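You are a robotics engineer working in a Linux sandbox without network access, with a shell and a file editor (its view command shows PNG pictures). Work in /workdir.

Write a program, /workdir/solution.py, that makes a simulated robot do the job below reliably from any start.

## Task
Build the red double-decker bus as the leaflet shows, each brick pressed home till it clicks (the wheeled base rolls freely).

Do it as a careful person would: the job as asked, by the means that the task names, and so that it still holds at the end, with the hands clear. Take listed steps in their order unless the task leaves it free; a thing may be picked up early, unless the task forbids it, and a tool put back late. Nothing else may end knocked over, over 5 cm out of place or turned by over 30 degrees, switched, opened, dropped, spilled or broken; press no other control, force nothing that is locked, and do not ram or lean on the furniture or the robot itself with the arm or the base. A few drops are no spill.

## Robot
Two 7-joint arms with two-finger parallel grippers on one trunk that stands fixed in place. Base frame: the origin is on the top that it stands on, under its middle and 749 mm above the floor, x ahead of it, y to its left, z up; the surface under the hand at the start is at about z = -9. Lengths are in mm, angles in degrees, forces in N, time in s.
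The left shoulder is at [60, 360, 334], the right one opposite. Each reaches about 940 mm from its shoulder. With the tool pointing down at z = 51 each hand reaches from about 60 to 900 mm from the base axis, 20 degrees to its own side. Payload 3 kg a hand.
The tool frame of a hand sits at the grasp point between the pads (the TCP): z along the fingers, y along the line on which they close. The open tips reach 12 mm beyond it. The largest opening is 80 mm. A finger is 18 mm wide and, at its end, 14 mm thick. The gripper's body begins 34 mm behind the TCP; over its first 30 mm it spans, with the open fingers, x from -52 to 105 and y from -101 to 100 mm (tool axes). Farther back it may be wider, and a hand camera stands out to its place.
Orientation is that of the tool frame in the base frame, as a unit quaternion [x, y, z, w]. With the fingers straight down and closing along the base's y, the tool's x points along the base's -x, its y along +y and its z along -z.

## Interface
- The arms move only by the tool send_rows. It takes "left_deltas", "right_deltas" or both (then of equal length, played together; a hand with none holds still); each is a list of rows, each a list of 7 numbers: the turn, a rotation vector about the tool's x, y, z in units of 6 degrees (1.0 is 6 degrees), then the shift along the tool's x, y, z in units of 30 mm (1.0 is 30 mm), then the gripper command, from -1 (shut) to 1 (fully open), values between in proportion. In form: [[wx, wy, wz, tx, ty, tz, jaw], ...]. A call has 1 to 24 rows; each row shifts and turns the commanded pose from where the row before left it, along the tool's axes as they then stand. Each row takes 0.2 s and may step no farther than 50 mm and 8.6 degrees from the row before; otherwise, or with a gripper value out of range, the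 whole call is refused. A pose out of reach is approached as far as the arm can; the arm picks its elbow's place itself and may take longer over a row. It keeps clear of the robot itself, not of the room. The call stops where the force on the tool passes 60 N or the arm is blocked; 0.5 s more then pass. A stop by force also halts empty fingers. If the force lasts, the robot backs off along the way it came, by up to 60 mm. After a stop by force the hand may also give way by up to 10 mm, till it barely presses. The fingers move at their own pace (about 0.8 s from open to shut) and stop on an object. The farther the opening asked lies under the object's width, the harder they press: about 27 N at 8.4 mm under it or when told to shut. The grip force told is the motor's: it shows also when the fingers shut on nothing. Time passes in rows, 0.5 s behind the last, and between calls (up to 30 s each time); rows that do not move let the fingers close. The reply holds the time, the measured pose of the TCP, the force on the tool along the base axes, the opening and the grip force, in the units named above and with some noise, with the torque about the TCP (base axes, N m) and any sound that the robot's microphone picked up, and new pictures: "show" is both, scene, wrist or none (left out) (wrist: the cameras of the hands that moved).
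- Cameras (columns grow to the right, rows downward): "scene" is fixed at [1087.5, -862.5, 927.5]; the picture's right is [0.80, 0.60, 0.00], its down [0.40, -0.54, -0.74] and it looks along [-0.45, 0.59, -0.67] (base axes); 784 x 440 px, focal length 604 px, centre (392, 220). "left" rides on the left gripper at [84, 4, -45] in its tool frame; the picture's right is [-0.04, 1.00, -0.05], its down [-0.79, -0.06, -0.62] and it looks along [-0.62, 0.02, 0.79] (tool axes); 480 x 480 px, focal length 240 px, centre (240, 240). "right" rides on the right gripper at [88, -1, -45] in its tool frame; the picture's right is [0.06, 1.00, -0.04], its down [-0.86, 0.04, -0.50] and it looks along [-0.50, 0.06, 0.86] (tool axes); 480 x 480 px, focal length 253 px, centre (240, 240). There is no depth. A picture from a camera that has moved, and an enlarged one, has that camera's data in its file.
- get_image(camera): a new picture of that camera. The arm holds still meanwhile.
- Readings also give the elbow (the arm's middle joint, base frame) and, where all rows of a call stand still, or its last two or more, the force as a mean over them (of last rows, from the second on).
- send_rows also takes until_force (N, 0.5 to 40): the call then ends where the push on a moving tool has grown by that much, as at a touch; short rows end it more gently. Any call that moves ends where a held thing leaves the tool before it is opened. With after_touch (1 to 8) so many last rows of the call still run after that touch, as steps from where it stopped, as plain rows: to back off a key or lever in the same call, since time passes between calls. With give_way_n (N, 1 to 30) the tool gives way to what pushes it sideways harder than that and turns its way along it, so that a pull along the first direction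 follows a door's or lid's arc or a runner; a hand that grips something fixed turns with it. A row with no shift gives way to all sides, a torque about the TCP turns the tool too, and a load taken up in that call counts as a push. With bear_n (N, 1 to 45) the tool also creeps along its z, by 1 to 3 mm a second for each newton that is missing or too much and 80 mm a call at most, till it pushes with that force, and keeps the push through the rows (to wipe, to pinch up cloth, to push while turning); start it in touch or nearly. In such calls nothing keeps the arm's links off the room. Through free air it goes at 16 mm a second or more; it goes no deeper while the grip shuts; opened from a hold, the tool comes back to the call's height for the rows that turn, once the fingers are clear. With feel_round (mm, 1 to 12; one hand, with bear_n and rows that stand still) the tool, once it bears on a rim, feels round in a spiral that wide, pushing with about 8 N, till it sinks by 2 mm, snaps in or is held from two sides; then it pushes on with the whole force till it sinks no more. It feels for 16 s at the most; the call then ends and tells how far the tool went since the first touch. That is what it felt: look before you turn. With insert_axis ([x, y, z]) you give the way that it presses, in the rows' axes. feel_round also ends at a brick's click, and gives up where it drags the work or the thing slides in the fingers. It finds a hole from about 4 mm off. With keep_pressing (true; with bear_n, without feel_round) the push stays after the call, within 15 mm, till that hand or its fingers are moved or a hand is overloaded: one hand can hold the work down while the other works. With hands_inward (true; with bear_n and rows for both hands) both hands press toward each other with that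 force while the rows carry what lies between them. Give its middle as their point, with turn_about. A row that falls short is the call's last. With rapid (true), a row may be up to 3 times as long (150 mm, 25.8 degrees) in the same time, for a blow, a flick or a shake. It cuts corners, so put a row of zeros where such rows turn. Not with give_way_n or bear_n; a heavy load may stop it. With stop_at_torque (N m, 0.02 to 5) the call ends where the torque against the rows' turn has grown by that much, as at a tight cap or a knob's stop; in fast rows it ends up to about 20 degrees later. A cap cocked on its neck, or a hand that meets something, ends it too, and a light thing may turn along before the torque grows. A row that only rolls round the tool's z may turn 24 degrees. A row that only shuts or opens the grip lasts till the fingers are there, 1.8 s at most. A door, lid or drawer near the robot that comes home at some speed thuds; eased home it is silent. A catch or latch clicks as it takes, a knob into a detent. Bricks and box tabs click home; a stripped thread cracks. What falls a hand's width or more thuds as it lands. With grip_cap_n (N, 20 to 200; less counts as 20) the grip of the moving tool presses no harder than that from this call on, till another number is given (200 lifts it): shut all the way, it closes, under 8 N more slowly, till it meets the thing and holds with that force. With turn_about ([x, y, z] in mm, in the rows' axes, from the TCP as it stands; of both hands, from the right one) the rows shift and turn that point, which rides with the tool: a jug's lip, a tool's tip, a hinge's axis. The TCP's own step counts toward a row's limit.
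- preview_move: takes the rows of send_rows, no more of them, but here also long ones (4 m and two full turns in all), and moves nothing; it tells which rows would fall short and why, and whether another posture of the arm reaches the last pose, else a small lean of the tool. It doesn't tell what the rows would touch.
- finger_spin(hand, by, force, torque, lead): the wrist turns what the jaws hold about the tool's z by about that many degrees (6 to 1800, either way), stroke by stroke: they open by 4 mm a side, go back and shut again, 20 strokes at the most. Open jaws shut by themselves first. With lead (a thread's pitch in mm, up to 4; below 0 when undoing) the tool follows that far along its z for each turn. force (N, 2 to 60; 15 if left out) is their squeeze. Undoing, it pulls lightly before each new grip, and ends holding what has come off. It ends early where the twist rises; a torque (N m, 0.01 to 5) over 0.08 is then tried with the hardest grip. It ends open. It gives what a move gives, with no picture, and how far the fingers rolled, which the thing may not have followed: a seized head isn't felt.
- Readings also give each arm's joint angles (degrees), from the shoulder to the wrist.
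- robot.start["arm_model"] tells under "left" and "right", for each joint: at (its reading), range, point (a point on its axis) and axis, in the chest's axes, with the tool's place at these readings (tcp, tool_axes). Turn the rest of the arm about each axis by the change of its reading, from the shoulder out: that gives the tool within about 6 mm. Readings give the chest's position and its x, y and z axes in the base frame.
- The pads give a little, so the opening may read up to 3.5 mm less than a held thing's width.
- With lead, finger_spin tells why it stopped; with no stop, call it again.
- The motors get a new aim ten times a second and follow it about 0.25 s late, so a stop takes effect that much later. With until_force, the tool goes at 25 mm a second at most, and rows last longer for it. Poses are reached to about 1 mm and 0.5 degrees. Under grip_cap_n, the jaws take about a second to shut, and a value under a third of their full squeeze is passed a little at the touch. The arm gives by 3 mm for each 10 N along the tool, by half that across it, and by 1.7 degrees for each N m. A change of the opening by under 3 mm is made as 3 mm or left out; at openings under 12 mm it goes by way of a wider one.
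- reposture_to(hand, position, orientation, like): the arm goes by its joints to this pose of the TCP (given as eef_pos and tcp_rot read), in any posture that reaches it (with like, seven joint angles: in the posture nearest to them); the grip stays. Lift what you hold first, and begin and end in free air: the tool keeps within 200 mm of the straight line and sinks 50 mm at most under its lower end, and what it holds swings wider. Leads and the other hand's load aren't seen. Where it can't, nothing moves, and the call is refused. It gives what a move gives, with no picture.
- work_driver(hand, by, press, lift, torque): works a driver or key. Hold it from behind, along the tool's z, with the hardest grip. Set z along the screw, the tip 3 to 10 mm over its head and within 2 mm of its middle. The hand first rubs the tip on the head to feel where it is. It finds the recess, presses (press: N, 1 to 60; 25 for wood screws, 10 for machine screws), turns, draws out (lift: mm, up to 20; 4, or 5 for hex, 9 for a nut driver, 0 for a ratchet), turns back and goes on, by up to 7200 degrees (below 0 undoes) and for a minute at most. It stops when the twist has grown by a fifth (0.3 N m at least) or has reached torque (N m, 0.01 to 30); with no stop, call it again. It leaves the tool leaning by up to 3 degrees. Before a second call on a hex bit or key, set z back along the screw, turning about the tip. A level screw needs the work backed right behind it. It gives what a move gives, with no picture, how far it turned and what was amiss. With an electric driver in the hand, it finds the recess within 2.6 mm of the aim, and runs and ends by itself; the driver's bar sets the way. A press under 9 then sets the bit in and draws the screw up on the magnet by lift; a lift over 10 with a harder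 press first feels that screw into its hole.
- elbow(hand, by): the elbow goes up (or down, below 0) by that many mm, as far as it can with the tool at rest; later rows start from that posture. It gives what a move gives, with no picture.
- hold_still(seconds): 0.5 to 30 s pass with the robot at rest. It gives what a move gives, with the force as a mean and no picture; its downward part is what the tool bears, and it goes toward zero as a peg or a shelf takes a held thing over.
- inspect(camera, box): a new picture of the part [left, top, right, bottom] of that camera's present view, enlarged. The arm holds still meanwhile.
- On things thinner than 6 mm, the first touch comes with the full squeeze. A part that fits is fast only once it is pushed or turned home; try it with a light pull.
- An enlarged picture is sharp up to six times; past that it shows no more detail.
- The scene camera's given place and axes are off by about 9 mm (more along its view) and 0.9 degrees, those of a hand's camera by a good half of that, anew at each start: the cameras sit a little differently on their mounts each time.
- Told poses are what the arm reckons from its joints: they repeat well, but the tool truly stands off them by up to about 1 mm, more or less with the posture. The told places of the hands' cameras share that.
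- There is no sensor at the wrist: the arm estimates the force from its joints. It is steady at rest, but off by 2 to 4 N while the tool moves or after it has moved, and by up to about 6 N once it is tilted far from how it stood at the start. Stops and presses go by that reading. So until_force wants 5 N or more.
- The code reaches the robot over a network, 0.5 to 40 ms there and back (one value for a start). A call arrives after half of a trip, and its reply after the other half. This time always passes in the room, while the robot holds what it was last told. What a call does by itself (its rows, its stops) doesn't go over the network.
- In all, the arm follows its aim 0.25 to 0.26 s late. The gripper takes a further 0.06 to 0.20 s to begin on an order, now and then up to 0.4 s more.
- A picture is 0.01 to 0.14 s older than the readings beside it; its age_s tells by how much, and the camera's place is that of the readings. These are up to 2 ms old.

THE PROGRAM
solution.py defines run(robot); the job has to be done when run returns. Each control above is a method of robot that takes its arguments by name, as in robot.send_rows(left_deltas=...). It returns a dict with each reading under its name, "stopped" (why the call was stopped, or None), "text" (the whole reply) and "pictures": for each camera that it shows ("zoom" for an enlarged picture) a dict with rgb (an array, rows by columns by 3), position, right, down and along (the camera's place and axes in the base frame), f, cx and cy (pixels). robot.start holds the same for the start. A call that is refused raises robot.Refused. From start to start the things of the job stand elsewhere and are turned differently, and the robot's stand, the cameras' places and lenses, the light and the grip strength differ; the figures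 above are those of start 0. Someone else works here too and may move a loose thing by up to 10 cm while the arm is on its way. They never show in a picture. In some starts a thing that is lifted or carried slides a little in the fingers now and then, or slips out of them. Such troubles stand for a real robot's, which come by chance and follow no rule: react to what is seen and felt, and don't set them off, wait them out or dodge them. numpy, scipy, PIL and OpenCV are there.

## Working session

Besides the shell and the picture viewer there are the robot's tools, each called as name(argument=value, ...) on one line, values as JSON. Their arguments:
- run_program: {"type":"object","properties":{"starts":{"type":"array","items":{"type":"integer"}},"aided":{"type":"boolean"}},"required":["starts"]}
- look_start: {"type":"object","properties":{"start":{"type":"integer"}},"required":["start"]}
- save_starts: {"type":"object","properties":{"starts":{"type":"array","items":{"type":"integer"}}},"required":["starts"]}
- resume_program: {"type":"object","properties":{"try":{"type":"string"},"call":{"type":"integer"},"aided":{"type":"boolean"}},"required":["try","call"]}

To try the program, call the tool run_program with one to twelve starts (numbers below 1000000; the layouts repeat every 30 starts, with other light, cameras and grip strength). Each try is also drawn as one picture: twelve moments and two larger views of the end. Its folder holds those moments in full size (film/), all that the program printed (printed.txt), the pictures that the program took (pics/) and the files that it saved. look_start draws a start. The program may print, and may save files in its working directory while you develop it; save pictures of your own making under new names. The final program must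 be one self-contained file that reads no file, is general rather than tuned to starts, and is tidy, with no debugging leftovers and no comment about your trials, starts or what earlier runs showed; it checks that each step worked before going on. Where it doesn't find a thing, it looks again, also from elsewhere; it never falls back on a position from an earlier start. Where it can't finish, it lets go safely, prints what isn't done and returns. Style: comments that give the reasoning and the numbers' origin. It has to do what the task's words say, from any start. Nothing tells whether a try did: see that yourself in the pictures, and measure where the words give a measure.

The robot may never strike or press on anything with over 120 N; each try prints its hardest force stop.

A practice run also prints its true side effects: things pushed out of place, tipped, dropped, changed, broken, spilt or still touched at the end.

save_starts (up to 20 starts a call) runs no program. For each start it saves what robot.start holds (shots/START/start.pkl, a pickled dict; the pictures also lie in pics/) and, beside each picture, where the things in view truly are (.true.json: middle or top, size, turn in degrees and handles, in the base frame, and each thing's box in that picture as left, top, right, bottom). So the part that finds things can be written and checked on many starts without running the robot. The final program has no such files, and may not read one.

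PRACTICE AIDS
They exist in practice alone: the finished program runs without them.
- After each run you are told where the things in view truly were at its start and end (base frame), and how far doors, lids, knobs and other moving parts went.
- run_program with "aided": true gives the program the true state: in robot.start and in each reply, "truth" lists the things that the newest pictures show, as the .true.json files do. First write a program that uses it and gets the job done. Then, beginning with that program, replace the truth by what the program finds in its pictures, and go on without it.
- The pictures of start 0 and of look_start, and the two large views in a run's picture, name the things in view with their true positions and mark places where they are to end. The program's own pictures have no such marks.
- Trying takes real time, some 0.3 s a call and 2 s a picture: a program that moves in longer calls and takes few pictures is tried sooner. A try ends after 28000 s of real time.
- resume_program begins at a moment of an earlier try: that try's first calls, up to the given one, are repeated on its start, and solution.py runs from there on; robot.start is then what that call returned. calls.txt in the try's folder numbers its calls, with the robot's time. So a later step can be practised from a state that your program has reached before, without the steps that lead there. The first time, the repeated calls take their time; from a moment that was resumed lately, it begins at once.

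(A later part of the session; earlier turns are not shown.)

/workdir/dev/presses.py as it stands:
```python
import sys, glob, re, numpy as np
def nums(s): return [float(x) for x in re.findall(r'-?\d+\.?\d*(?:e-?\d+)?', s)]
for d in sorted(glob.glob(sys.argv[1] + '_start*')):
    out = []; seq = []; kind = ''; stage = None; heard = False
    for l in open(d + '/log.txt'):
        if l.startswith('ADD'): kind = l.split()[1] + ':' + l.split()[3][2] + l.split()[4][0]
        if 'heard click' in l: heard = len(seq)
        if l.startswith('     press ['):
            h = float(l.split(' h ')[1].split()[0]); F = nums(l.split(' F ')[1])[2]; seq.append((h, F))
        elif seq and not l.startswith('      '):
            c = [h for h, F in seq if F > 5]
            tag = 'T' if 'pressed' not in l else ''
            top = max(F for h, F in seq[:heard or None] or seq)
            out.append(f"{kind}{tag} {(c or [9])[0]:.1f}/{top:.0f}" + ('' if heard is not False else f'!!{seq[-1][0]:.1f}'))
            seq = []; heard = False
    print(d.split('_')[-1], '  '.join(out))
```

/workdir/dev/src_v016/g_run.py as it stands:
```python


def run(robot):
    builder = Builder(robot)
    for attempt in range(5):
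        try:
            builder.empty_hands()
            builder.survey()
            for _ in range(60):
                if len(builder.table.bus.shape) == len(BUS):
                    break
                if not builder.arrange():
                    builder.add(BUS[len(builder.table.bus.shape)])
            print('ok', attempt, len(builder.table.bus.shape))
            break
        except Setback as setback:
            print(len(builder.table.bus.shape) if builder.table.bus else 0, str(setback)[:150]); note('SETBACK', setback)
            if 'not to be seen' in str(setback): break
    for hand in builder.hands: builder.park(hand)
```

```bash
cd /workdir/dev; cat src/c_find.py; for k in "bus mark" "base mark"; do grep -h "$k" ../runs/02[48]_start*/log.txt | sed "s/.*mark //" | awk '{printf "%.2f\n", int($1*20)/20}' | sort | uniq -c | tr '\n' ';'; echo; done;  grep -h "^   marks" ../runs/028_start*/log.txt | awk '{printf "%.2f\n", int($2*20)/20}' | sort | uniq -c | tr '\n' ';'
```

```text
# ---------------------------------------------------------------- finding things
MAT_WEAVE = np.array([316.0, 676.0])
MAT_RIM, MAT_THICKNESS = 12.0, 9.0
BOARD_WIDTH, BOARD_HEIGHT, BOARD_LEAN = 420.0, 300.0, 30.0


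def find_outline(views, weights, contrast, points, inward, centre, spread):
    """Finds a large, level-standing outline across which a mix of log colours (weights) drops.

    Searches x, y, heading and size. Comparing at several distances from the outline
    lets the search home in from far off. Returns its pose, size factor and mark (0 to 1)."""
    images = []
    for view in views:
        image = cv2.GaussianBlur(np.log(view.rgb + np.float32(10)) @ np.float32(weights), (0, 0), 0.8)
        image[[0, -1]] = image[:, [0, -1]] = np.nan
        for box in view.blockers:
            cv2.fillConvexPoly(image, cv2.convexHull(view.project(box.corners()).astype(np.int32)), np.nan)
        images.append(image)
    pairs = np.vstack([points + side * step * inward for side in (1, -1) for step in (1, 3, 7, 14, 28)])
    best = np.array([[centre[0], centre[1], 0.0, 1.0]])
    for stage in range(11):
        count = 5000 if stage < 2 else 600
        tries = np.vstack([best, best[RANDOM.integers(len(best), size=count)]
                           + RANDOM.normal(size=(count, 4)) * spread * (1 if stage == 0 else 0.25 * 0.6 ** stage)])
        tries[:, 3] = np.clip(tries[:, 3], 0.9, 1.1)
        flat = (tries[:, :1] + 1j * tries[:, 1:2]
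                + tries[:, 3:] * np.exp(1j * np.radians(tries[:, 2:3])) * (pairs[:, 0] + 1j * pairs[:, 1]))
        world = np.dstack([flat.real, flat.imag, np.broadcast_to(pairs[:, 2] + centre[2], flat.shape)])
        marks, counted = 0, 0
        for view, image in zip(views, images):
            inner, outer = np.hsplit(sample(image, np.clip(view.project(world), 0, view.size - 1)), 2)
            marks = marks + np.nansum(np.tanh((inner - outer) / contrast), axis=1)
            counted = counted + np.isfinite(inner - outer).sum(axis=1)
        order = np.argsort(-marks)[:max(5, 30 - 5 * stage)]
        best = tries[order]
    x, y, yaw, size = best[0]
    return frame([x, y, centre[2]], turn(0, 0, yaw)), size, marks[order[0]] / max(1, counted[order[0]])


def find_mat(views, level):
    """The mat as a box whose pose lies on its top; its weave is darker than its rim and the table."""
    run = np.linspace(-0.92, 0.92, 18)
    sides = [(np.insert([along], axis, sign), np.insert([0.0], axis, -sign))
             for axis in (0, 1) for sign in (-1, 1) for along in run]
    points, inward = (np.c_[np.array(column), np.zeros(len(sides))] for column in zip(*sides))
    pose, size, mark = find_outline(views, [-0.5, -0.5, 0], 0.3, points * np.r_[MAT_WEAVE / 2, 0], inward,
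                                    [540, -50, level], [50, 170, 11, 0.04])
    half = MAT_WEAVE / 2 * size + MAT_RIM
    return Box(pose, np.r_[-half, -MAT_THICKNESS], np.r_[half, 0]), mark


def find_board(views, mat):
    """The leaflet's board as a box; it stands behind the mat, and is bluer than the wooden table."""
    lean = turn(0, -BOARD_LEAN, 0)
    foot = [([0, y, 0], [0, 0, 1]) for y in np.linspace(-0.47, 0.47, 24) * BOARD_WIDTH]
    flanks = [([0, sign * BOARD_WIDTH / 2, z], [0, -sign, 0]) for sign in (-1, 1) for z in range(10, 110, 12)]
    points, inward = (np.array(column) @ lean.T for column in zip(*foot, *flanks))
    behind = place(mat.pose, [mat.low[0] - 55, 0, -MAT_THICKNESS])
    pose, size, mark = find_outline(views, [-0.5, -0.5, 1.3], 0.15, points, inward, behind, [30, 90, 11, 0.04])
    half = BOARD_WIDTH / 2 * size
    return Box(pose @ frame(axes=lean), np.array([-40, -half, -10]), np.array([0, half, BOARD_HEIGHT * size])), mark


# Parts that can be told apart by their form alone.
FORMS = (RED2, RED4, WHITE3, WHITE4, RED5)
SURVEY_MARGIN = 140.0


def candidates(view, mat, forms):
    """Rough places of parts that lie studs up: rows of mark, index in forms, x, y and heading.

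    The picture is redrawn as a plan, in which each stud is a ring. A part is a grid of
    rings within a rectangle; that pattern is slid over the plan at every fifth degree."""
    level, fine, coarse = mat.pose[2, 3], 2 / 3, 2.0
    plane = level + max(BRICK, min(form.height for form in forms))
    low = mat.corners().min(axis=0)[:2] - SURVEY_MARGIN
    high = mat.corners().max(axis=0)[:2] + SURVEY_MARGIN
    count = np.ceil((high - low) / coarse).astype(int)
    x, y = np.meshgrid(*(low[k] + (np.arange(3 * count[k]) - 1) * fine for k in (0, 1)))
    plan = sample(view.rgb, view.project(np.dstack([x, y, np.full_like(x, plane)])))
    x, y = np.meshgrid(*[np.arange(-8, 9) * fine] * 2)
    band = (np.hypot(x, y) > HOLE_RADIUS - 1) & (np.hypot(x, y) < STUD_RADIUS + 0.5)
    ring = doubled(unit(np.dstack([x, y]))) * band[..., None] / band.sum()
    field = edge_field(plan, 0.9)
    rings = sum(cv2.filter2D(field[..., k], -1, ring[..., k]) for k in (0, 1))
    rings = cv2.dilate(rings, cv2.getStructuringElement(cv2.MORPH_ELLIPSE, (5, 5)))[1::3, 1::3].copy()
    lines = cv2.resize(edge_field(plan, 1.8), tuple(count), interpolation=cv2.INTER_AREA)

    rows = []
    for yaw in range(0, 180, 5):
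        axes = turn(0, 0, yaw)[:2, :2]
        corners = np.array(list(product(*zip(low, high)))) @ axes
        origin, size = axes @ corners.min(axis=0), tuple((np.ptp(corners, axis=0) / coarse).astype(int))

        def turned(image, height):
            # A plan at another height is the same plan, scaled about the spot below the camera.
            gain = (view.eye[2] - plane) / (view.eye[2] - level - height)
            shift = (view.eye[:2] + gain * (origin - view.eye[:2]) - low) / coarse
            return cv2.warpAffine(image, np.c_[gain * axes, shift], size,
                                  flags=cv2.INTER_LINEAR | cv2.WARP_INVERSE_MAP)

        crosswise = lines @ np.float32(doubled(axes[:, 0]))
        maps = {height: (turned(rings, height + STUD_HEIGHT), turned(crosswise, height))
                for height in {form.height for form in forms}}
        for index, kind in enumerate(forms):
            studs, ends, spans = [], [], []
            for number in (kind.studs, 2):
                cells = np.arange(8 * number + 1)
                studs.append((cells % 8 == 4) / number)
                ends.append((cells % (8 * number) == 0) / 2)
                spans.append(np.ones(len(cells)) / len(cells))
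            ring_map, line_map = maps[kind.height]
            marks = (cv2.sepFilter2D(ring_map, -1, *studs)
                     + 0.25 * cv2.sepFilter2D(line_map, -1, ends[0], spans[1])
                     - 0.35 * cv2.sepFilter2D(line_map, -1, spans[0], ends[1]))
            for row, column in np.argwhere((marks > 0.33) & (marks == cv2.dilate(marks, np.ones((5, 5))))):
                rows.append((marks[row, column], index, *(origin + axes @ [column, row] * coarse), yaw))
    return np.array(sorted(rows, reverse=True)).reshape(-1, 5)


@dataclass(eq=False)
class Thing:
    """A loose part, or the bus as far as it is built."""
    shape: tuple
    pose: np.ndarray

    @property
    def kind(self):
        return self.shape[0].kind

    @property
    def foot(self):
        return self.pose[:3, 3]

    def at(self, pose):
        return Thing(self.shape, pose)

    def hull(self):
        half = np.array([self.kind.length, TRACK if self.kind == BASE else WIDTH]) / 2
        return Box(self.pose, np.r_[-half, 0], np.r_[half, crown_of(self.shape)[2, 3] + STUD_HEIGHT])

    def body(self):
        """The hull without the wheels."""
        return self.hull().grown([0, (WIDTH - TRACK) / 2 * (self.kind == BASE), 0])

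    def boxes(self):
        """The room that it takes up. For the bus: its whole layers, the newest one, and the pairs of wheels."""
        if self.kind != BASE:
            return [self.hull()]
        (_, low, high), newest, floor = self.hull(), self.shape[-1], DECK - DECK_THICKNESS
        spans = (([low[0], -WIDTH / 2, floor], [high[0], WIDTH / 2, max(newest.z, DECK) + STUD_HEIGHT]),
                 ([low[0], -WIDTH / 2, floor], newest.body()[1] + STUD_HEIGHT * UP),
                 (low, [low[0] + WHEEL, high[1], WHEEL]), ([high[0] - WHEEL, *low[1:]], [*high[:2], WHEEL]))
        return [Box(self.pose, np.array(first), np.array(last)) for first, last in spans]

    def summit(self):
        """The point above its middle, at the height of its highest corner."""
        corners = self.hull().corners()
        return np.r_[corners.mean(axis=0)[:2], corners[:, 2].max()]


class Match(NamedTuple):
    pose: np.ndarray
    covariance: np.ndarray
    mark: float       # how well the picture shows the shape there, from 0 to 1
    evidence: float   # grows with the length of the edges that are borne out

    @property
    def good(self):
        # A true match scores 0.6 to 0.95, a chance likeness under 0.5.
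        return self.mark > 0.52


def match(view, thing, spread, doubt, crowd=500):
    """Finds the thing near its supposed pose: searched within spread, then fitted within doubt."""
    shape, missed = thing.shape, Match(thing.pose, np.eye(6), 0.0, 0.0)
    view = view.cropped(thing.hull().corners(), 8 + 3 * max(spread[:3]))
    if view is None:
        return missed
    pose, covariance = refine([view], shape, search([view], shape, thing.pose, spread, crowd), thing.pose, doubt)
    edges, marks = agreement(view, shape, pose)
    if len(marks) < 120:
        return missed
    # Where the picture is burnt out, a missing edge says little.
    brightest = sample(view.rgb, drawn(view, edges, pose)[0][None])[0].min(axis=1)
    weights = np.where((brightest > 243) & (marks < 0.3) & (edges.sort != BODY_EDGE), 0.1, 1.0)
    return Match(pose, covariance, np.average(marks, weights=weights), (marks - 0.35) @ weights)


def best_of(matches):
    return max(matches, key=lambda found: found.evidence)


def locate(view, thing, spread, doubt, crowd=2000):
    """Like match, for a wide search. Studs look alike, so places one stud further on are tried too."""
    best = match(view, thing, spread, doubt, crowd)
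    for _ in range(BASE.studs):
        nearby = np.minimum(spread, [1, 1, 1, 2, 2, 1])
        other = best_of(match(view, thing.at(best.pose @ frame(PITCH * step)), nearby, doubt, 100)
                        for step in np.vstack([np.eye(3)[:2], -np.eye(3)[:2]]))
        if other.evidence <= best.evidence:
            break
        best = other
    return best


def identify(view, part):
    """The part, or another kind of its colour under the same studs if a close view bears that out better."""
    rivals = [Thing((Block(kind),), part.pose @ frame(axes=turn(0, 0, yaw))
                    @ frame([(kind.length - part.kind.length) / 2, 0, part.kind.height - kind.height]))
              for kind in dict.fromkeys(sum(LEAFLET, ())) if kind.colour == part.kind.colour and kind != part.kind
              for yaw in range(0, 360, 90 if part.kind.studs == 2 else 180)]
    return max([part] + rivals, key=lambda each: match(view, each, [0.5] * 6, [3] * 6, 100).evidence)


def bus_guesses(view, mat, shape):
    """Poses of the begun bus that fit the longest level stretch of its top, likeliest first."""
    newest = shape[-1]
    covered = round(newest.x / PITCH + (newest.kind.studs + BASE.studs) / 2)
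    studs, height, end = max((covered, newest.top, -1), (BASE.studs - covered, newest.z, 1))
    middle = end * (BASE.studs - studs) / 2 * PITCH
    return [frame([x, y, mat.pose[2, 3]], turn(0, 0, yaw + about)) @ frame([-middle, 0, 0])
            for _, _, x, y, yaw in candidates(view, mat, [Kind("", studs, height)])[:20] for about in (0, 180)]


def tint(views, points):
    """Redness and yellowness (log colour ratios) of the points, over the views that show them."""
    tints = []
    for view in views:
        pixels = view.project(points)
        shown = view.shows(pixels)
        for box in view.blockers:
            shown &= ~box.hides(points, view.eye)
        tints.append(-np.diff(np.log(sample(view.rgb, pixels[None])[0][shown] + 10.0), axis=1))
    return np.median(np.vstack(tints + [np.zeros((1, 2))]), axis=0)


def coloured(form, redness, yellowness):
    """The kind with this form and tint, if there is one.

    The tint is taken against the brown mat's, which cancels a colour cast. Redness is then above
    0.15 for red parts, -0.25 to -0.07 for black and white ones and below -0.3 for blue ones.
    A red part may be yellowish too, but less so than it is red."""
    if yellowness > max(0.08, redness):
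        kinds = [YELLOW2]
    elif redness > 0.05:
        kinds = [RED2, RED4, RED5]
    elif redness > -0.275:
        kinds = [BLACK2, WHITE3, WHITE4, BASE]
    else:
        kinds = [BLUE4]
    return next((kind for kind in kinds if (kind.studs, kind.height) == (form.studs, form.height)), None)


def recognise(sharp, wide, mat, forms):
    """The parts that lie studs up, clearest first, from enlarged (sharp) and plain (wide) views."""
    rows = []
    for number, view in enumerate(sharp):
        rough = candidates(view, mat, forms)
        for box in view.blockers:
            rough = rough[~box.hides(np.c_[rough[:, 2:4], np.full(len(rough), mat.pose[2, 3] + 12)], view.eye)]
        rows.append(np.c_[rough, np.full(len(rough), number)])
    rows = np.vstack(rows)
    rows = rows[np.argsort(-rows[:, 0])]
    mat_tint = tint(wide, mat.grown([-20, -20, 0]).grid(25))
    things, misses = [], 0
    while len(rows) and misses < 12:
        # Of all forms that may cover the best spot left, the one with the most evidence wins.
        offset = ((rows[0, 2:4] - rows[:, 2:4]) @ [1, 1j]) * np.exp(-1j * np.radians(rows[:, 4]))
        lengths = np.array([form.length for form in forms])[rows[:, 1].astype(int)]
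        rivals = rows[(abs(offset.real) < lengths / 2) & (abs(offset.imag) < 14)]
        results = []
        for _, index, x, y, yaw, number in rivals[np.unique(rivals[:, 1], return_index=True)[1]]:
            thing = Thing((Block(forms[int(index)]),), frame([x, y, mat.pose[2, 3]], turn(0, 0, yaw)))
            # A part may hang over the mat's edge or lie beside it.
            sunk = MAT_THICKNESS / 2 * (inset(mat, thing.foot) < 15)
            thing.pose[2, 3] -= sunk
            doubt = [9, 9, 1 + sunk, 20, 20, 9]
            fits = [match(sharp[int(number)], thing, [1.5 + sunk / 3, 1.5 + sunk / 3, 0, 9, 9, 3], doubt, 300)]
            thing.pose = fits[0].pose
            fits += [match(view, thing, [1.5 + sunk / 3, 1.5 + sunk / 3, 0, 3, 3, 1], doubt, 100)
                     for view in sharp if view is not sharp[int(number)]]
            thing.pose = best_of(fits).pose
            colour = tint(wide, thing.body().grown([-5, -5, -4]).grid(4)) - mat_tint
            kind = coloured(thing.kind, *colour)
            apart = clearance(frame()[None], [thing.body()], [other.body() for other in things] + sharp[0].blockers)[0]
            if kind and best_of(fits).good and apart > -4 and tilt_of(thing.pose) < 35:
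                results.append((sum(max(0, fit.evidence) for fit in fits), Thing((Block(kind),), thing.pose)))
                results[-1][1].info = (colour.round(2), [round(float(f.mark), 2) for f in fits])  #DEV
        if not results:
            misses += 1
            rows = rows[abs(offset) > 12]
            continue
        things.append(max(results, key=lambda result: result[0])[1])
        things[-1].info += (sorted(int(r[0]) for r in results)[-2:],)  #DEV
        spots = np.c_[rows[:, 2:4], np.full(len(rows), mat.pose[2, 3])]
        rows = rows[(inset(things[-1].body(), spots) < -10) & (abs(offset) > 6)]
    return things


def likeness(wide, mat, kind):
    """For each pixel of a plain view: how much its colour is that of the kind, from 0 to 1."""
    logs = np.log(cv2.GaussianBlur(wide.rgb, (0, 0), 1) + np.float32(10))
    pixels = wide.project(mat.grown([-20, -20, 0]).grid(25))
    logs -= np.median(sample(logs, pixels[wide.shows(pixels)][None])[0], axis=0)
    red, green, blue = logs.transpose(2, 0, 1)
    # Each limit lies between the colour's own value and those of the mat, its shadows and the table.
    margins = {"red": [red - green - 0.18, red + blue - 2 * green], "blue": [green - red - 0.25],
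               "yellow": [green - blue - 0.15, 2 * green - red - blue, red - green + 0.05],
               "white": [blue - red - 0.14, red - green + 0.33, green - 0.1],
               "black": [blue - red - 0.1, red - green + 0.33, -0.05 - red]}[kind.colour]
    return np.clip(np.min(margins, axis=0) / 0.1, 0, 1)


def outline(view, box):
    return cv2.convexHull(view.project(box.corners()).round().astype(np.int32))


def suspect_spots(wide, mat, known, kind):
    """Up to two places on or by the mat where the view shows more of the kind's colour than the known things explain."""
    image = likeness(wide, mat, kind)
    explained = [Box(thing.pose, *block.body()).grown(3) if block.kind != BASE else Thing((block,), thing.pose).hull()
                 for thing in known for block in thing.shape if block.kind.colour == kind.colour]
    for box in explained:
        cv2.fillConvexPoly(image, outline(wide, box), 0)
    # A part is a patch some 20 pixels across; a wide area of its colour is something else.
    image = cv2.GaussianBlur(image, (0, 0), 5) - 2 * cv2.GaussianBlur(image, (0, 0), 30)
    spots = Box(mat.pose, np.r_[mat.low[:2] - 70, 10], np.r_[mat.high[:2] + 70, 10]).grid(5)
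    marks = sample(image, wide.project(spots).reshape(-1, 1, 2))[:, 0] * np.where(inset(mat, spots) > 0, 1, 0.5)
    for box in wide.blockers:
        marks[box.hides(spots, wide.eye)] = 0
    found = []
    while marks.max() > 0.12 and len(found) < 2:
        found.append(spots[marks.argmax()])
        marks[np.linalg.norm(spots - found[-1], axis=1) < 45] = 0
    return found


def rough_attitudes(sharp, colour, known, kind, spot, reach):
    """Poses in which a part may lie within reach mm of the spot, however it is turned, likeliest first.

    It is drawn in many random attitudes, each with about one of its faces down, at a pixel for each
    millimetre. Its edges are slid over those of the picture, less the known things' edges, and its
    area over the colour map."""
    part, radius = Thing((Block(kind),), frame()), int(kind.length / 2 + 20)
    view, scale = sharp.cropped(spot[None], reach + radius), sharp.scale_at(spot)
    if view is None or min(view.size) < (2 * radius + 3) * scale:
        return []
    field, view.blockers = view.field(0.7 * scale).copy(), []
    for other in known:
        for pixel in drawn(view, visible_edges(view, other.shape, other.pose), other.pose)[0]:
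            cv2.circle(field, pixel.round().astype(int).tolist(), round(0.7 * scale), 0, cv2.FILLED)
    colour = cv2.getRectSubPix(cv2.resize(colour, tuple(sharp.size)), tuple(view.size),
                               tuple(sharp.centre - view.centre + (view.size - 1) / 2))
    field = cv2.resize(np.dstack([field, colour - 0.7]), None, fx=1 / scale, fy=1 / scale, interpolation=cv2.INTER_AREA)
    field = cv2.GaussianBlur(field, (0, 0), 0.8)
    middle = (view.project(spot) + 0.5) / scale
    sketch = View(np.zeros((2 * radius + 1,) * 2), view.camera, view.f / scale, radius + 0.5 - middle + view.centre / scale)
    faces, tries = [turn(*quarter) for quarter in ((0, 0, 0), (0, 0, 180), (90, 0, 0), (0, 90, 0), (180, 0, 0))], []
    for face, wobble, _ in product(faces, (0, 10, 25), range(120)):
        axes = turn(0, 0, RANDOM.uniform(0, 360)) @ turn(*RANDOM.normal(size=2) * wobble, 0) @ face
        pose = frame(spot, axes) @ frame(-(kind.height + STUD_HEIGHT) / 2 * UP)
        pixels, normals = drawn(sketch, visible_edges(sketch, part.shape, pose), pose)
        pattern = np.zeros((*sketch.size, 3), np.float32)
        cv2.fillConvexPoly(pattern, outline(sketch, Box(pose, *part.shape[0].body())), (0, 0, 0.15))
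        columns, rows = pixels.round().astype(int).T
        pattern[rows, columns, :2] = doubled(normals)
        _, mark, _, corner = cv2.minMaxLoc(cv2.matchTemplate(field, pattern, cv2.TM_CCORR))
        shift = view.camera[:3, :2] @ (np.add(corner, radius + 0.5) - middle)
        tries.append((mark / np.linalg.norm(pattern), frame(shift) @ pose))
    return [pose for _, pose in sorted(tries, key=lambda each: -each[0])[:12]]


def resting_places(part, eye, supports):
    """The poses along the part's line of sight in which it comes to rest on one of the boxes."""
    poses = np.array([frame(step * unit(part.summit() - eye)) @ part.pose for step in range(-150, 150)])
    free = clearance(poses, part.at(frame()).boxes(), supports) > -1
    return poses[:-1][free[:-1] & ~free[1:]]


def hunt(sharp, wide, mat, known, kind):
    """Finds a part that has tumbled, or lies on another one or on the bus, which is the first of the known things."""
    boxes = [box for thing in known for box in thing.boxes()]
    supports = boxes + [mat, Box(raised(mat.pose, -MAT_THICKNESS), mat.low, mat.high).grown([500, 500, 0])]
    views = [View(view.rgb, view.camera, view.f, view.centre, plain.blockers + [box.grown(-2) for box in boxes])
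             for view, plain in zip(sharp, wide)]
    part, results = Thing((Block(kind),), frame()), []
    for view, plain in zip(views, wide):
        colour = likeness(plain, mat, kind)
        areas = [(known[0].summit(), 90)] + [(spot, 35) for spot in suspect_spots(plain, mat, known, kind)]
        for pose in [pose for spot, reach in areas for rough in rough_attitudes(view, colour, known, kind, spot, reach)
                     for pose in resting_places(part.at(rough), view.eye, supports)]:
            found = match(view, part.at(pose), [1.5] * 3 + [6] * 3, [3] * 3 + [30] * 3, 300)
            inside = part.at(found.pose).body().grown(-3).grid(4)
            for box in view.blockers:
                inside = inside[~box.hides(inside, view.eye)]
            # Any long straight edge resembles a plate seen edge on. A true match also has
            # the right colour, rests on something, and is borne out by each view that shows it.
            if (found.good and len(inside) > 10 and sample(colour, plain.project(inside)[None]).mean() > 0.6
                    and abs(clearance(found.pose[None], part.boxes(), supports)[0]) < 6):
                fits = [match(other, part.at(found.pose), [1.5] * 3 + [3] * 3, [3] * 3 + [9] * 3, 150) for other in views]
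                marks = [fit.mark for fit in fits if fit.mark]
                if marks and min(marks) > 0.45 and np.mean(marks) > 0.56:
                    results.append((sum(fit.evidence for fit in fits), part.at(best_of(fits).pose)))
                    results[-1][1].info = [(round(float(f.mark), 2), int(f.evidence)) for f in fits]  #DEV
    return max(results, key=lambda result: result[0])[1] if results else None
      1 0.10;      1 0.15;      1 0.50;      5 0.65;     27 0.70;     86 0.75;    186 0.80;    122 0.85;     12 0.90;
      1 0.20;      2 0.50;      9 0.60;     23 0.65;    132 0.70;    214 0.75;     86 0.80;      1 0.85;
      1 0.55;      2 0.60;     17 0.65;     40 0.70;     79 0.75;     55 0.80;     21 0.85;
```

```bash
cd /workdir/dev; cat ed.py; cat src/e_table.py src/g_run.py
```

```text
def edit(name, *pairs):
    p=f'/workdir/dev/src/{name}.py';s=open(p).read()
    for a,b in zip(pairs[::2],pairs[1::2]):
        if isinstance(a,tuple):
            assert s.count(a[0])==1,(a[0],s.count(a[0]));i=s.index(a[0]);j=s.index(a[1],i+1) if a[1] else len(s);s=s[:i]+b+s[j:]
        else:
            assert s.count(a)==1,(a,s.count(a));s=s.replace(a,b)
    open(p,'w').write(s)

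# ---------------------------------------------------------------- planning
LOOSE_HEIGHT = BRICK + STUD_HEIGHT
SOLE_GAP = 1.2         # between the fingertips and the ground when they grip a plate
FINGER_PLAY = 4.5      # between each open finger and the part
STEEPEST_LEAN = 72.0   # of the tool from straight down; beyond it the forearm comes near the table


class Grip(NamedTuple):
    pose: np.ndarray   # of the tool
    yaw: float         # 0 or 180: across the thing's width; 90 or 270: by its ends
    span: float        # the thing's size between the fingers
    opening: float
    cost: float


def levelled(pose, level):
    return frame([*pose[:2, 3], level], turn(0, 0, heading(pose[:, 0])))


def resting(thing):
    """The thing as a box that stands on whichever face is lowest: the pose of that face, and its size."""
    pose, low, high = thing.body()
    quarters = ((0, 0, 0), (90, 0, 0), (-90, 0, 0), (0, 90, 0), (0, -90, 0), (180, 0, 0))
    axes = max((turn(*quarter) for quarter in quarters), key=lambda axes: pose[2, :3] @ axes[:, 2])
    size = abs((high - low) @ axes)
    return pose @ frame((low + high) / 2, axes) @ frame(-size[2] / 2 * UP), size


def release(hand, load):
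    """How to let go of the load: its pose relative to the one in which it is to lie, and how bad that is.

    The hand's bulk may keep it from laying a part flat. The part is then set on an edge and
    topples the rest of the way: onto its underside if that can be had, or else onto its side."""
    hinge, tilts = np.round(load.pose[1, :3]), np.arange(-130, 131, 2)
    extent = WIDTH if hinge[0] else load.kind.length
    axes = Rotation.from_rotvec(tilts[:, None] * hinge, degrees=True).as_matrix()
    bulk = [box.grown(6) for box in hand.body()] + fingers(WIDTH)
    sole = (load.at(frame()).hull().corners() @ axes[:, 2].T).min(axis=0)
    lowest = (place(inverse(load.pose), np.vstack([box.corners() for box in bulk])) @ axes[:, 2].T).min(axis=0)
    fall = np.maximum(0, sole - lowest)
    poised = np.degrees(np.arctan2(extent, load.kind.height + 2))
    costs = abs(tilts) + 1.5 * fall + 100 * np.digitize(abs(tilts) + 6, [poised, 180 - poised])
    costs[-axes[:, 2] @ load.pose[2, :3] < np.cos(np.radians(STEEPEST_LEAN))] = np.inf
    best = costs.argmin()
    edge = np.sign(tilts[best]) * extent / 2 * np.cross(hinge, UP)
    return frame([*(edge - axes[best] @ edge)[:2], fall[best] - sole[best]], axes[best]), costs[best]


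class Table:
    """What is known to be where, and the room that this leaves the hands."""

    def __init__(self, hands, mat):
        self.hands, self.mat = hands, mat
        self.board = self.bus = self.carried = None
        self.parts = []

    @property
    def level(self):
        return self.mat.pose[2, 3]

    def ground(self, points):
        return self.level - MAT_THICKNESS * (inset(self.mat, points) < -1)

    def bed_of(self, thing):
        """The height of the mat or the table if the thing lies flat on it, else None."""
        for level in (self.level, self.level - MAT_THICKNESS):
            if tilt_of(thing.pose) < 4 and abs(thing.foot[2] - level) < MAT_THICKNESS / 2:
                return level
        return None

    def shift_heights(self, rise):
        """Heights as an arm reckons them differ by a millimetre or two between arms and places."""
        self.mat.pose[2, 3] += rise
        for thing in [self.bus, *self.parts]:
            thing.pose = raised(thing.pose, rise)

    def boxes(self, *left_out):
        return [box for thing in [self.bus, *self.parts] if thing not in (None, self.carried, *left_out) for box in thing.boxes()]

    def room_at_board(self, hand, poses):
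        if self.board is None:
            return np.full(len(poses), np.inf)
        return np.minimum(clearance(poses, hand.body() + fingers(hand.opening), [self.board]),
                          clearance(hand.wrists(poses), [WRIST], [self.board]) + 15)

    def admits(self, hand, poses, opening, obstacles, spare=0.0):
        """For each tool pose: can the hand be there, with spare mm more than the least margins?"""
        free = hand.reaches(poses, spare)
        poses = poses[free]
        lowest = np.vstack([box.corners() for box in hand.body()]) @ poses[:, 2, :3].T + poses[:, 2, 3]
        free[free] = ((clearance(poses, fingers(opening), obstacles) > 1 + spare / 2)
                      & (clearance(poses, hand.body(), obstacles) > 4 + spare)
                      & (hand.wrists(poses)[:, 2, 3] > self.level + 110)
                      & (self.room_at_board(hand, poses) > 8 + spare) & (lowest.min(axis=0) > self.level + 4))
        return free

    def grips(self, thing, plain):
        """Ways to take the thing, best first. Plain ones are upright and across its width, as building needs."""
        if plain and self.bed_of(thing) is None:
            return []
        kind, (sole, size) = thing.kind, resting(thing)
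        askew, tumbled = tilt_of(sole) > 4, sole[:3, 2] @ thing.pose[:3, 2] < 0.5
        tilt = unit(np.cross(UP, sole[:3, 2])) * tilt_of(sole)
        top = size[2] - STUD_HEIGHT * (not tumbled)
        # The fingers reach down as far as leaves the gripper's body above the bus, and on a
        # loose part stay above its underside, so that they never bear on the layer below.
        # A tumbled part is taken by its top, which leaves the hand the most room to lean.
        tips = top - 9 if tumbled else {DECK: max(DECK - 10, top - 35), BRICK: 6.5, PLATE: SOLE_GAP}[kind.height]
        if sole[2, 3] > self.level + LOOSE_HEIGHT:
            tips = max(tips, 3)   # clear of the studs that it lies on
        found = []
        for yaw, offset, lean, slant, play in product(
                (0, 180) if plain and kind.studs > 2 else (0, 90, 180, 270),
                (0, -6, 6) if plain else (0, -6, 6, -12, 12, -20, 20, -28, 28),
                (0,) if plain else (0, 15, -15, 25, -22, 38),
                (0,) if plain else (0, 0.5, -0.5, 1, -1), (FINGER_PLAY, 2.5)):
            span, extent = size[:2] if yaw % 180 else size[1::-1]
            pose = sole @ frame(axes=turn(0, 0, yaw)) @ pointing_down([offset, 0, tips], 0, lean)
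            across = pose[:3, 1]
            if span + 2 * play > FULL_OPENING or abs(offset) > extent / 2 - 3 or abs(across @ thing.pose[:3, 2]) > 0.5:
                continue
            # The hand needn't be square to the thing, as the closing pads turn it by a few degrees.
            swing = (slant - 1) / 2 * tilt if askew else 13 * slant * np.cross(across, UP)
            pose = frame(pose[:3, 3], turn(*swing) @ pose[:3, :3]) @ frame(-TIP * UP)
            soles = place(pose, [[x, side * (span / 2 + y), TIP] for x in (-9, 0, 9)
                                 for side in (-1, 1) for y in (0, play, 7 + play, 14 + play)])
            pose = raised(pose, max(0, (self.ground(soles) + SOLE_GAP - soles[:, 2]).max()))
            pads = place(inverse(sole) @ pose, [[[x, side * span / 2, TIP] for x in (-3, 3)] for side in (-1, 1)])
            purchase = min(5, top - pads[..., 2].min(axis=1).max())
            skew = np.degrees(np.arccos(min(1, across @ pose[:3, 1])))
            if purchase > 2 and skew < 15:
                cost = abs(offset) / 8 + abs(lean) / 8 + skew / 4 - purchase - play / 2
                if askew or tumbled:
                    cost += release(self.hands[0], thing.at(inverse(pose) @ thing.pose))[1] / 4
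                found.append(Grip(pose, yaw, span, span + 2 * play, cost))
        return sorted(found, key=lambda grip: grip.cost)

    def takes(self, thing, plain, hands, obstacles=None, spare=0.0):
        """The (hand, grip) pairs for which there is room, best first."""
        grips = self.grips(thing, plain)
        obstacles = [box for box in (self.boxes(thing) if obstacles is None else obstacles)
                     if inset(box, thing.foot) > -170]
        found = []
        for hand, opening in product(hands, {grip.opening for grip in grips}):
            alike = [grip for grip in grips if grip.opening == opening]
            poses = np.array([grip.pose for grip in alike])
            effort = abs(hand.roll(poses)) / 200 + np.linalg.norm(thing.foot - hand.shoulder) / 100
            found += [(grip.cost + extra, hand, grip) for grip, extra, free
                      in zip(alike, effort, self.admits(hand, poses, opening, obstacles, spare)) if free]
        return [entry[1:] for entry in sorted(found, key=lambda entry: entry[0])]

    def spots(self, step, yaws):
        """Level poses all over the mat."""
        top = Box(self.mat.pose, self.mat.low * [1, 1, 0], self.mat.high)
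        turns = [turn(0, 0, heading(self.mat.pose[:, 0]) + yaw) for yaw in yaws]
        return np.array([frame(point, axes) for point in top.grid(step) for axes in turns])

    def margin_on_mat(self, shape, poses):
        corners = Thing(shape, frame()).hull().corners()
        return inset(self.mat, corners @ poses[:, :3, :3].transpose(0, 2, 1) + poses[:, None, :3, 3]).min(axis=1)

    def suit_building(self, poses, spare):
        """For each pose of the bus: is it on the mat, clear of the leaflet and in easy reach of both hands?"""
        hands_room = Box(frame(), np.array([-185, -104, DECK + 45]), np.array([185, 104, 300]))
        fine = (self.margin_on_mat(BUS, poses) > 4 + spare) & (clearance(poses, [hands_room], [self.board]) > spare)
        for hand, end in product(self.hands, (-64, 64)):
            distance = np.linalg.norm((poses @ [end, 0, 0, 1])[:, :2] - hand.shoulder[:2], axis=1)
            fine &= (distance > 310 + spare) & (distance < 745 - spare)
        return fine

    def best_site(self, stuck):
        """Where the bus is to stand so that the fewest things must be moved, and none of the stuck ones."""
        poses = np.concatenate([[self.bus.pose], self.spots(18, range(0, 180, 15))])
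        fine = self.suit_building(poses, 22)
        fine[0] = self.suit_building(poses[:1], 14)[0] and tilt_of(self.bus.pose) < 3
        poses = poses[fine]
        distance = np.linalg.norm(poses[:, :3, 3] - self.bus.foot, axis=1)
        cost = 1.2 * (distance > 0) + distance / 1000
        finished = [box.grown([8, 0, 0]) for box in Thing(BUS, frame()).boxes()]
        for part in self.parts:
            hemmed = np.ones(len(poses), bool)
            for hand, grip in {grip.yaw: (hand, grip) for hand, grip
                               in self.takes(part, part not in stuck, self.hands, self.boxes(part, self.bus))[::-1]}.values():
                taken = [box._replace(pose=grip.pose @ box.pose) for box in hand.body() + fingers(grip.opening)]
                hemmed &= clearance(poses, finished, taken) < 9
            gap = clearance(poses, finished, part.boxes())
            cost += (hemmed & (gap < 110) | (gap < 8)) * (10 if part in stuck else 1)
        if not len(poses):
            raise Setback("there is no place on the mat where the bus can be built")
        return poses[cost.argmin()]

    def spot_for(self, hand, obstacles):
        """The nearest pose in which the held part can be put down and later be taken for building."""
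        part, opening = hand.load.at(frame()), hand.reading("opening") + 2 * FINGER_PLAY
        poses = self.spots(15, range(0, 360, 15))
        distance = np.linalg.norm(poses[:, :2, 3] - hand.pose[:2, 3], axis=1)
        tools = poses @ release(hand, hand.load)[0] @ inverse(hand.load.pose)
        cost = distance + abs(hand.roll(tools) - hand.roll(hand.pose[None])) / 3
        for spare in (14, 6):
            free = self.margin_on_mat(part.shape, poses) > spare
            free[free] = clearance(poses[free], part.boxes(), obstacles) > 12 + spare
            free[free] = self.admits(hand, tools[free], opening, self.boxes(), 3)
            plain = [poses[free] @ pointing_down((TIP + SOLE_GAP) * UP, yaw) for yaw in (0, 180)]
            free[free] = np.any([self.admits(taker, each, WIDTH + 2 * FINGER_PLAY, obstacles, spare)
                                 for taker, each in product(self.hands, plain)], axis=0)
            if free.any():
                return poses[free][cost[free].argmin()]
        raise Setback(f"there is no free place for the {part.kind}")

    def route(self, hand, goal):
        """Poses from where the hand is to the goal: as straight as the arm's reach allows, and as high as each spot needs."""
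        ends = np.array([hand.pose, goal])
        (start, way), axes = (ends[0, :3, 3], ends[1, :3, 3] - ends[0, :3, 3]), ends[0, :3, :3]
        # The wrist turns the way round that keeps the last joint within its range.
        sweep = np.diff(hand.roll(ends) + heading((ends[:, :3, 3] - hand.shoulder).T))[0]
        lean = turn_vector((turn(0, 0, sweep) @ axes).T @ goal[:3, :3])
        count = int(max(np.linalg.norm(way[:2]) / 30, np.linalg.norm([sweep, *lean]) / 8)) + 2
        poses = np.array([frame(start + share * way, turn(0, 0, share * sweep) @ axes @ turn(*share * lean))
                          for share in np.linspace(0, 1, count)])
        moving = hand.body() + fingers(max(hand.opening, hand.reading("opening")))
        if hand.load:
            moving += hand.load.boxes()
            poses[:, 2, 3] = ends[:, 2, 3].min()   # what is carried low can't fall far
        wrists = hand.wrists(poses)[:, :3, 3] - hand.shoulder
        outward = (np.maximum(0, FOLDED - np.linalg.norm(wrists[:, :2], axis=1))
                   - np.maximum(0, np.linalg.norm(wrists, axis=1) - STRETCHED))
        poses[1:-1, :2, 3] += (unit(wrists[:, :2]) * outward[:, None])[1:-1]
        carpet = Box(frame(), np.array([0, -2000, -500]), np.array([2000, 2000, self.level + LOOSE_HEIGHT]))
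        obstacles = [carpet] + [box for box in self.boxes() if box.corners()[:, 2].max() > carpet.high[2] + 2]
        tight = np.ones(count, bool)
        while tight.any():
            tight[tight] = np.min([clearance(poses[tight], moving, obstacles),
                                   clearance(hand.wrists(poses[tight]), [WRIST], obstacles),
                                   self.room_at_board(hand, poses[tight]) - 10], axis=0) < 8
            poses[tight, 2, 3] += 6
        heights = np.pad(poses[:, 2, 3], 1, "edge")
        poses[:, 2, 3] = np.max([heights[:-2], heights[1:-1], heights[2:]], axis=0)
        return [*poses, goal]


def run(robot):
    builder, setbacks = Builder(robot), Counter()
    # After any setback all is found afresh; eight of them without a new part end the attempt.
    while builder.built < len(BUS) and setbacks[builder.built] < 8:
        try:
            builder.build()
        except (Setback, robot.Refused) as trouble:
            setbacks[builder.built] += 1
            print(f"Setback: {trouble}")
            note('SETBACK', builder.built, trouble)  #DEV
            if sum(setbacks.values()) > 7: break  #DEV
    for step in (builder.empty_hands, *(partial(builder.park, hand) for hand in builder.hands)):
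        try:
            step()
        except (Setback, robot.Refused) as trouble:
            print(f"Setback: {trouble}")
    if builder.built < len(BUS):
        print("Not done. Still to be built in:", ", ".join(str(block.kind) for block in BUS[builder.built:]))
    else:
        print("The bus is built.")
```

```bash
cd /workdir/dev; for r in 019 021 024 028; do python presses.py ../runs/$r | python -c "
import sys,re,numpy as np
for l in sys.stdin:
    f=[int(x) for x in re.findall(r'/(\d+)(?![\d!])',l)]
    if f: print(l.split()[0],'%d/%d'%(np.median(f),max(f)),end='; ')
"; echo; done
```

```text
start10 18/28; start16 21/33; start20 13/21; start21 14/28; start22 24/32; start23 25/26; start24 15/33; start25 14/42; start26 14/19; start27 14/51; start28 13/21; start8 14/20; 
start181 18/28; start182 14/26; start185 24/39; start191 15/26; start193 22/36; start194 10/15; start199 22/45; start203 21/33; start205 12/17; start207 12/19; start209 14/28; 
start180 21/31; start303 20/29; start304 16/28; start306 15/28; start307 10/13; start308 10/13; start309 22/34; start310 25/40; start312 11/15; start315 8/11; start316 12/20; start317 10/16; Traceback (most recent call last):
  File "/workdir/dev/presses.py", line 9, in <module>
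    h = float(l.split(' h ')[1].split()[0]); F = nums(l.split(' F ')[1])[2]; seq.append((h, F))
              ~~~~~~~~~~~~~~^^^
IndexError: list index out of range
```

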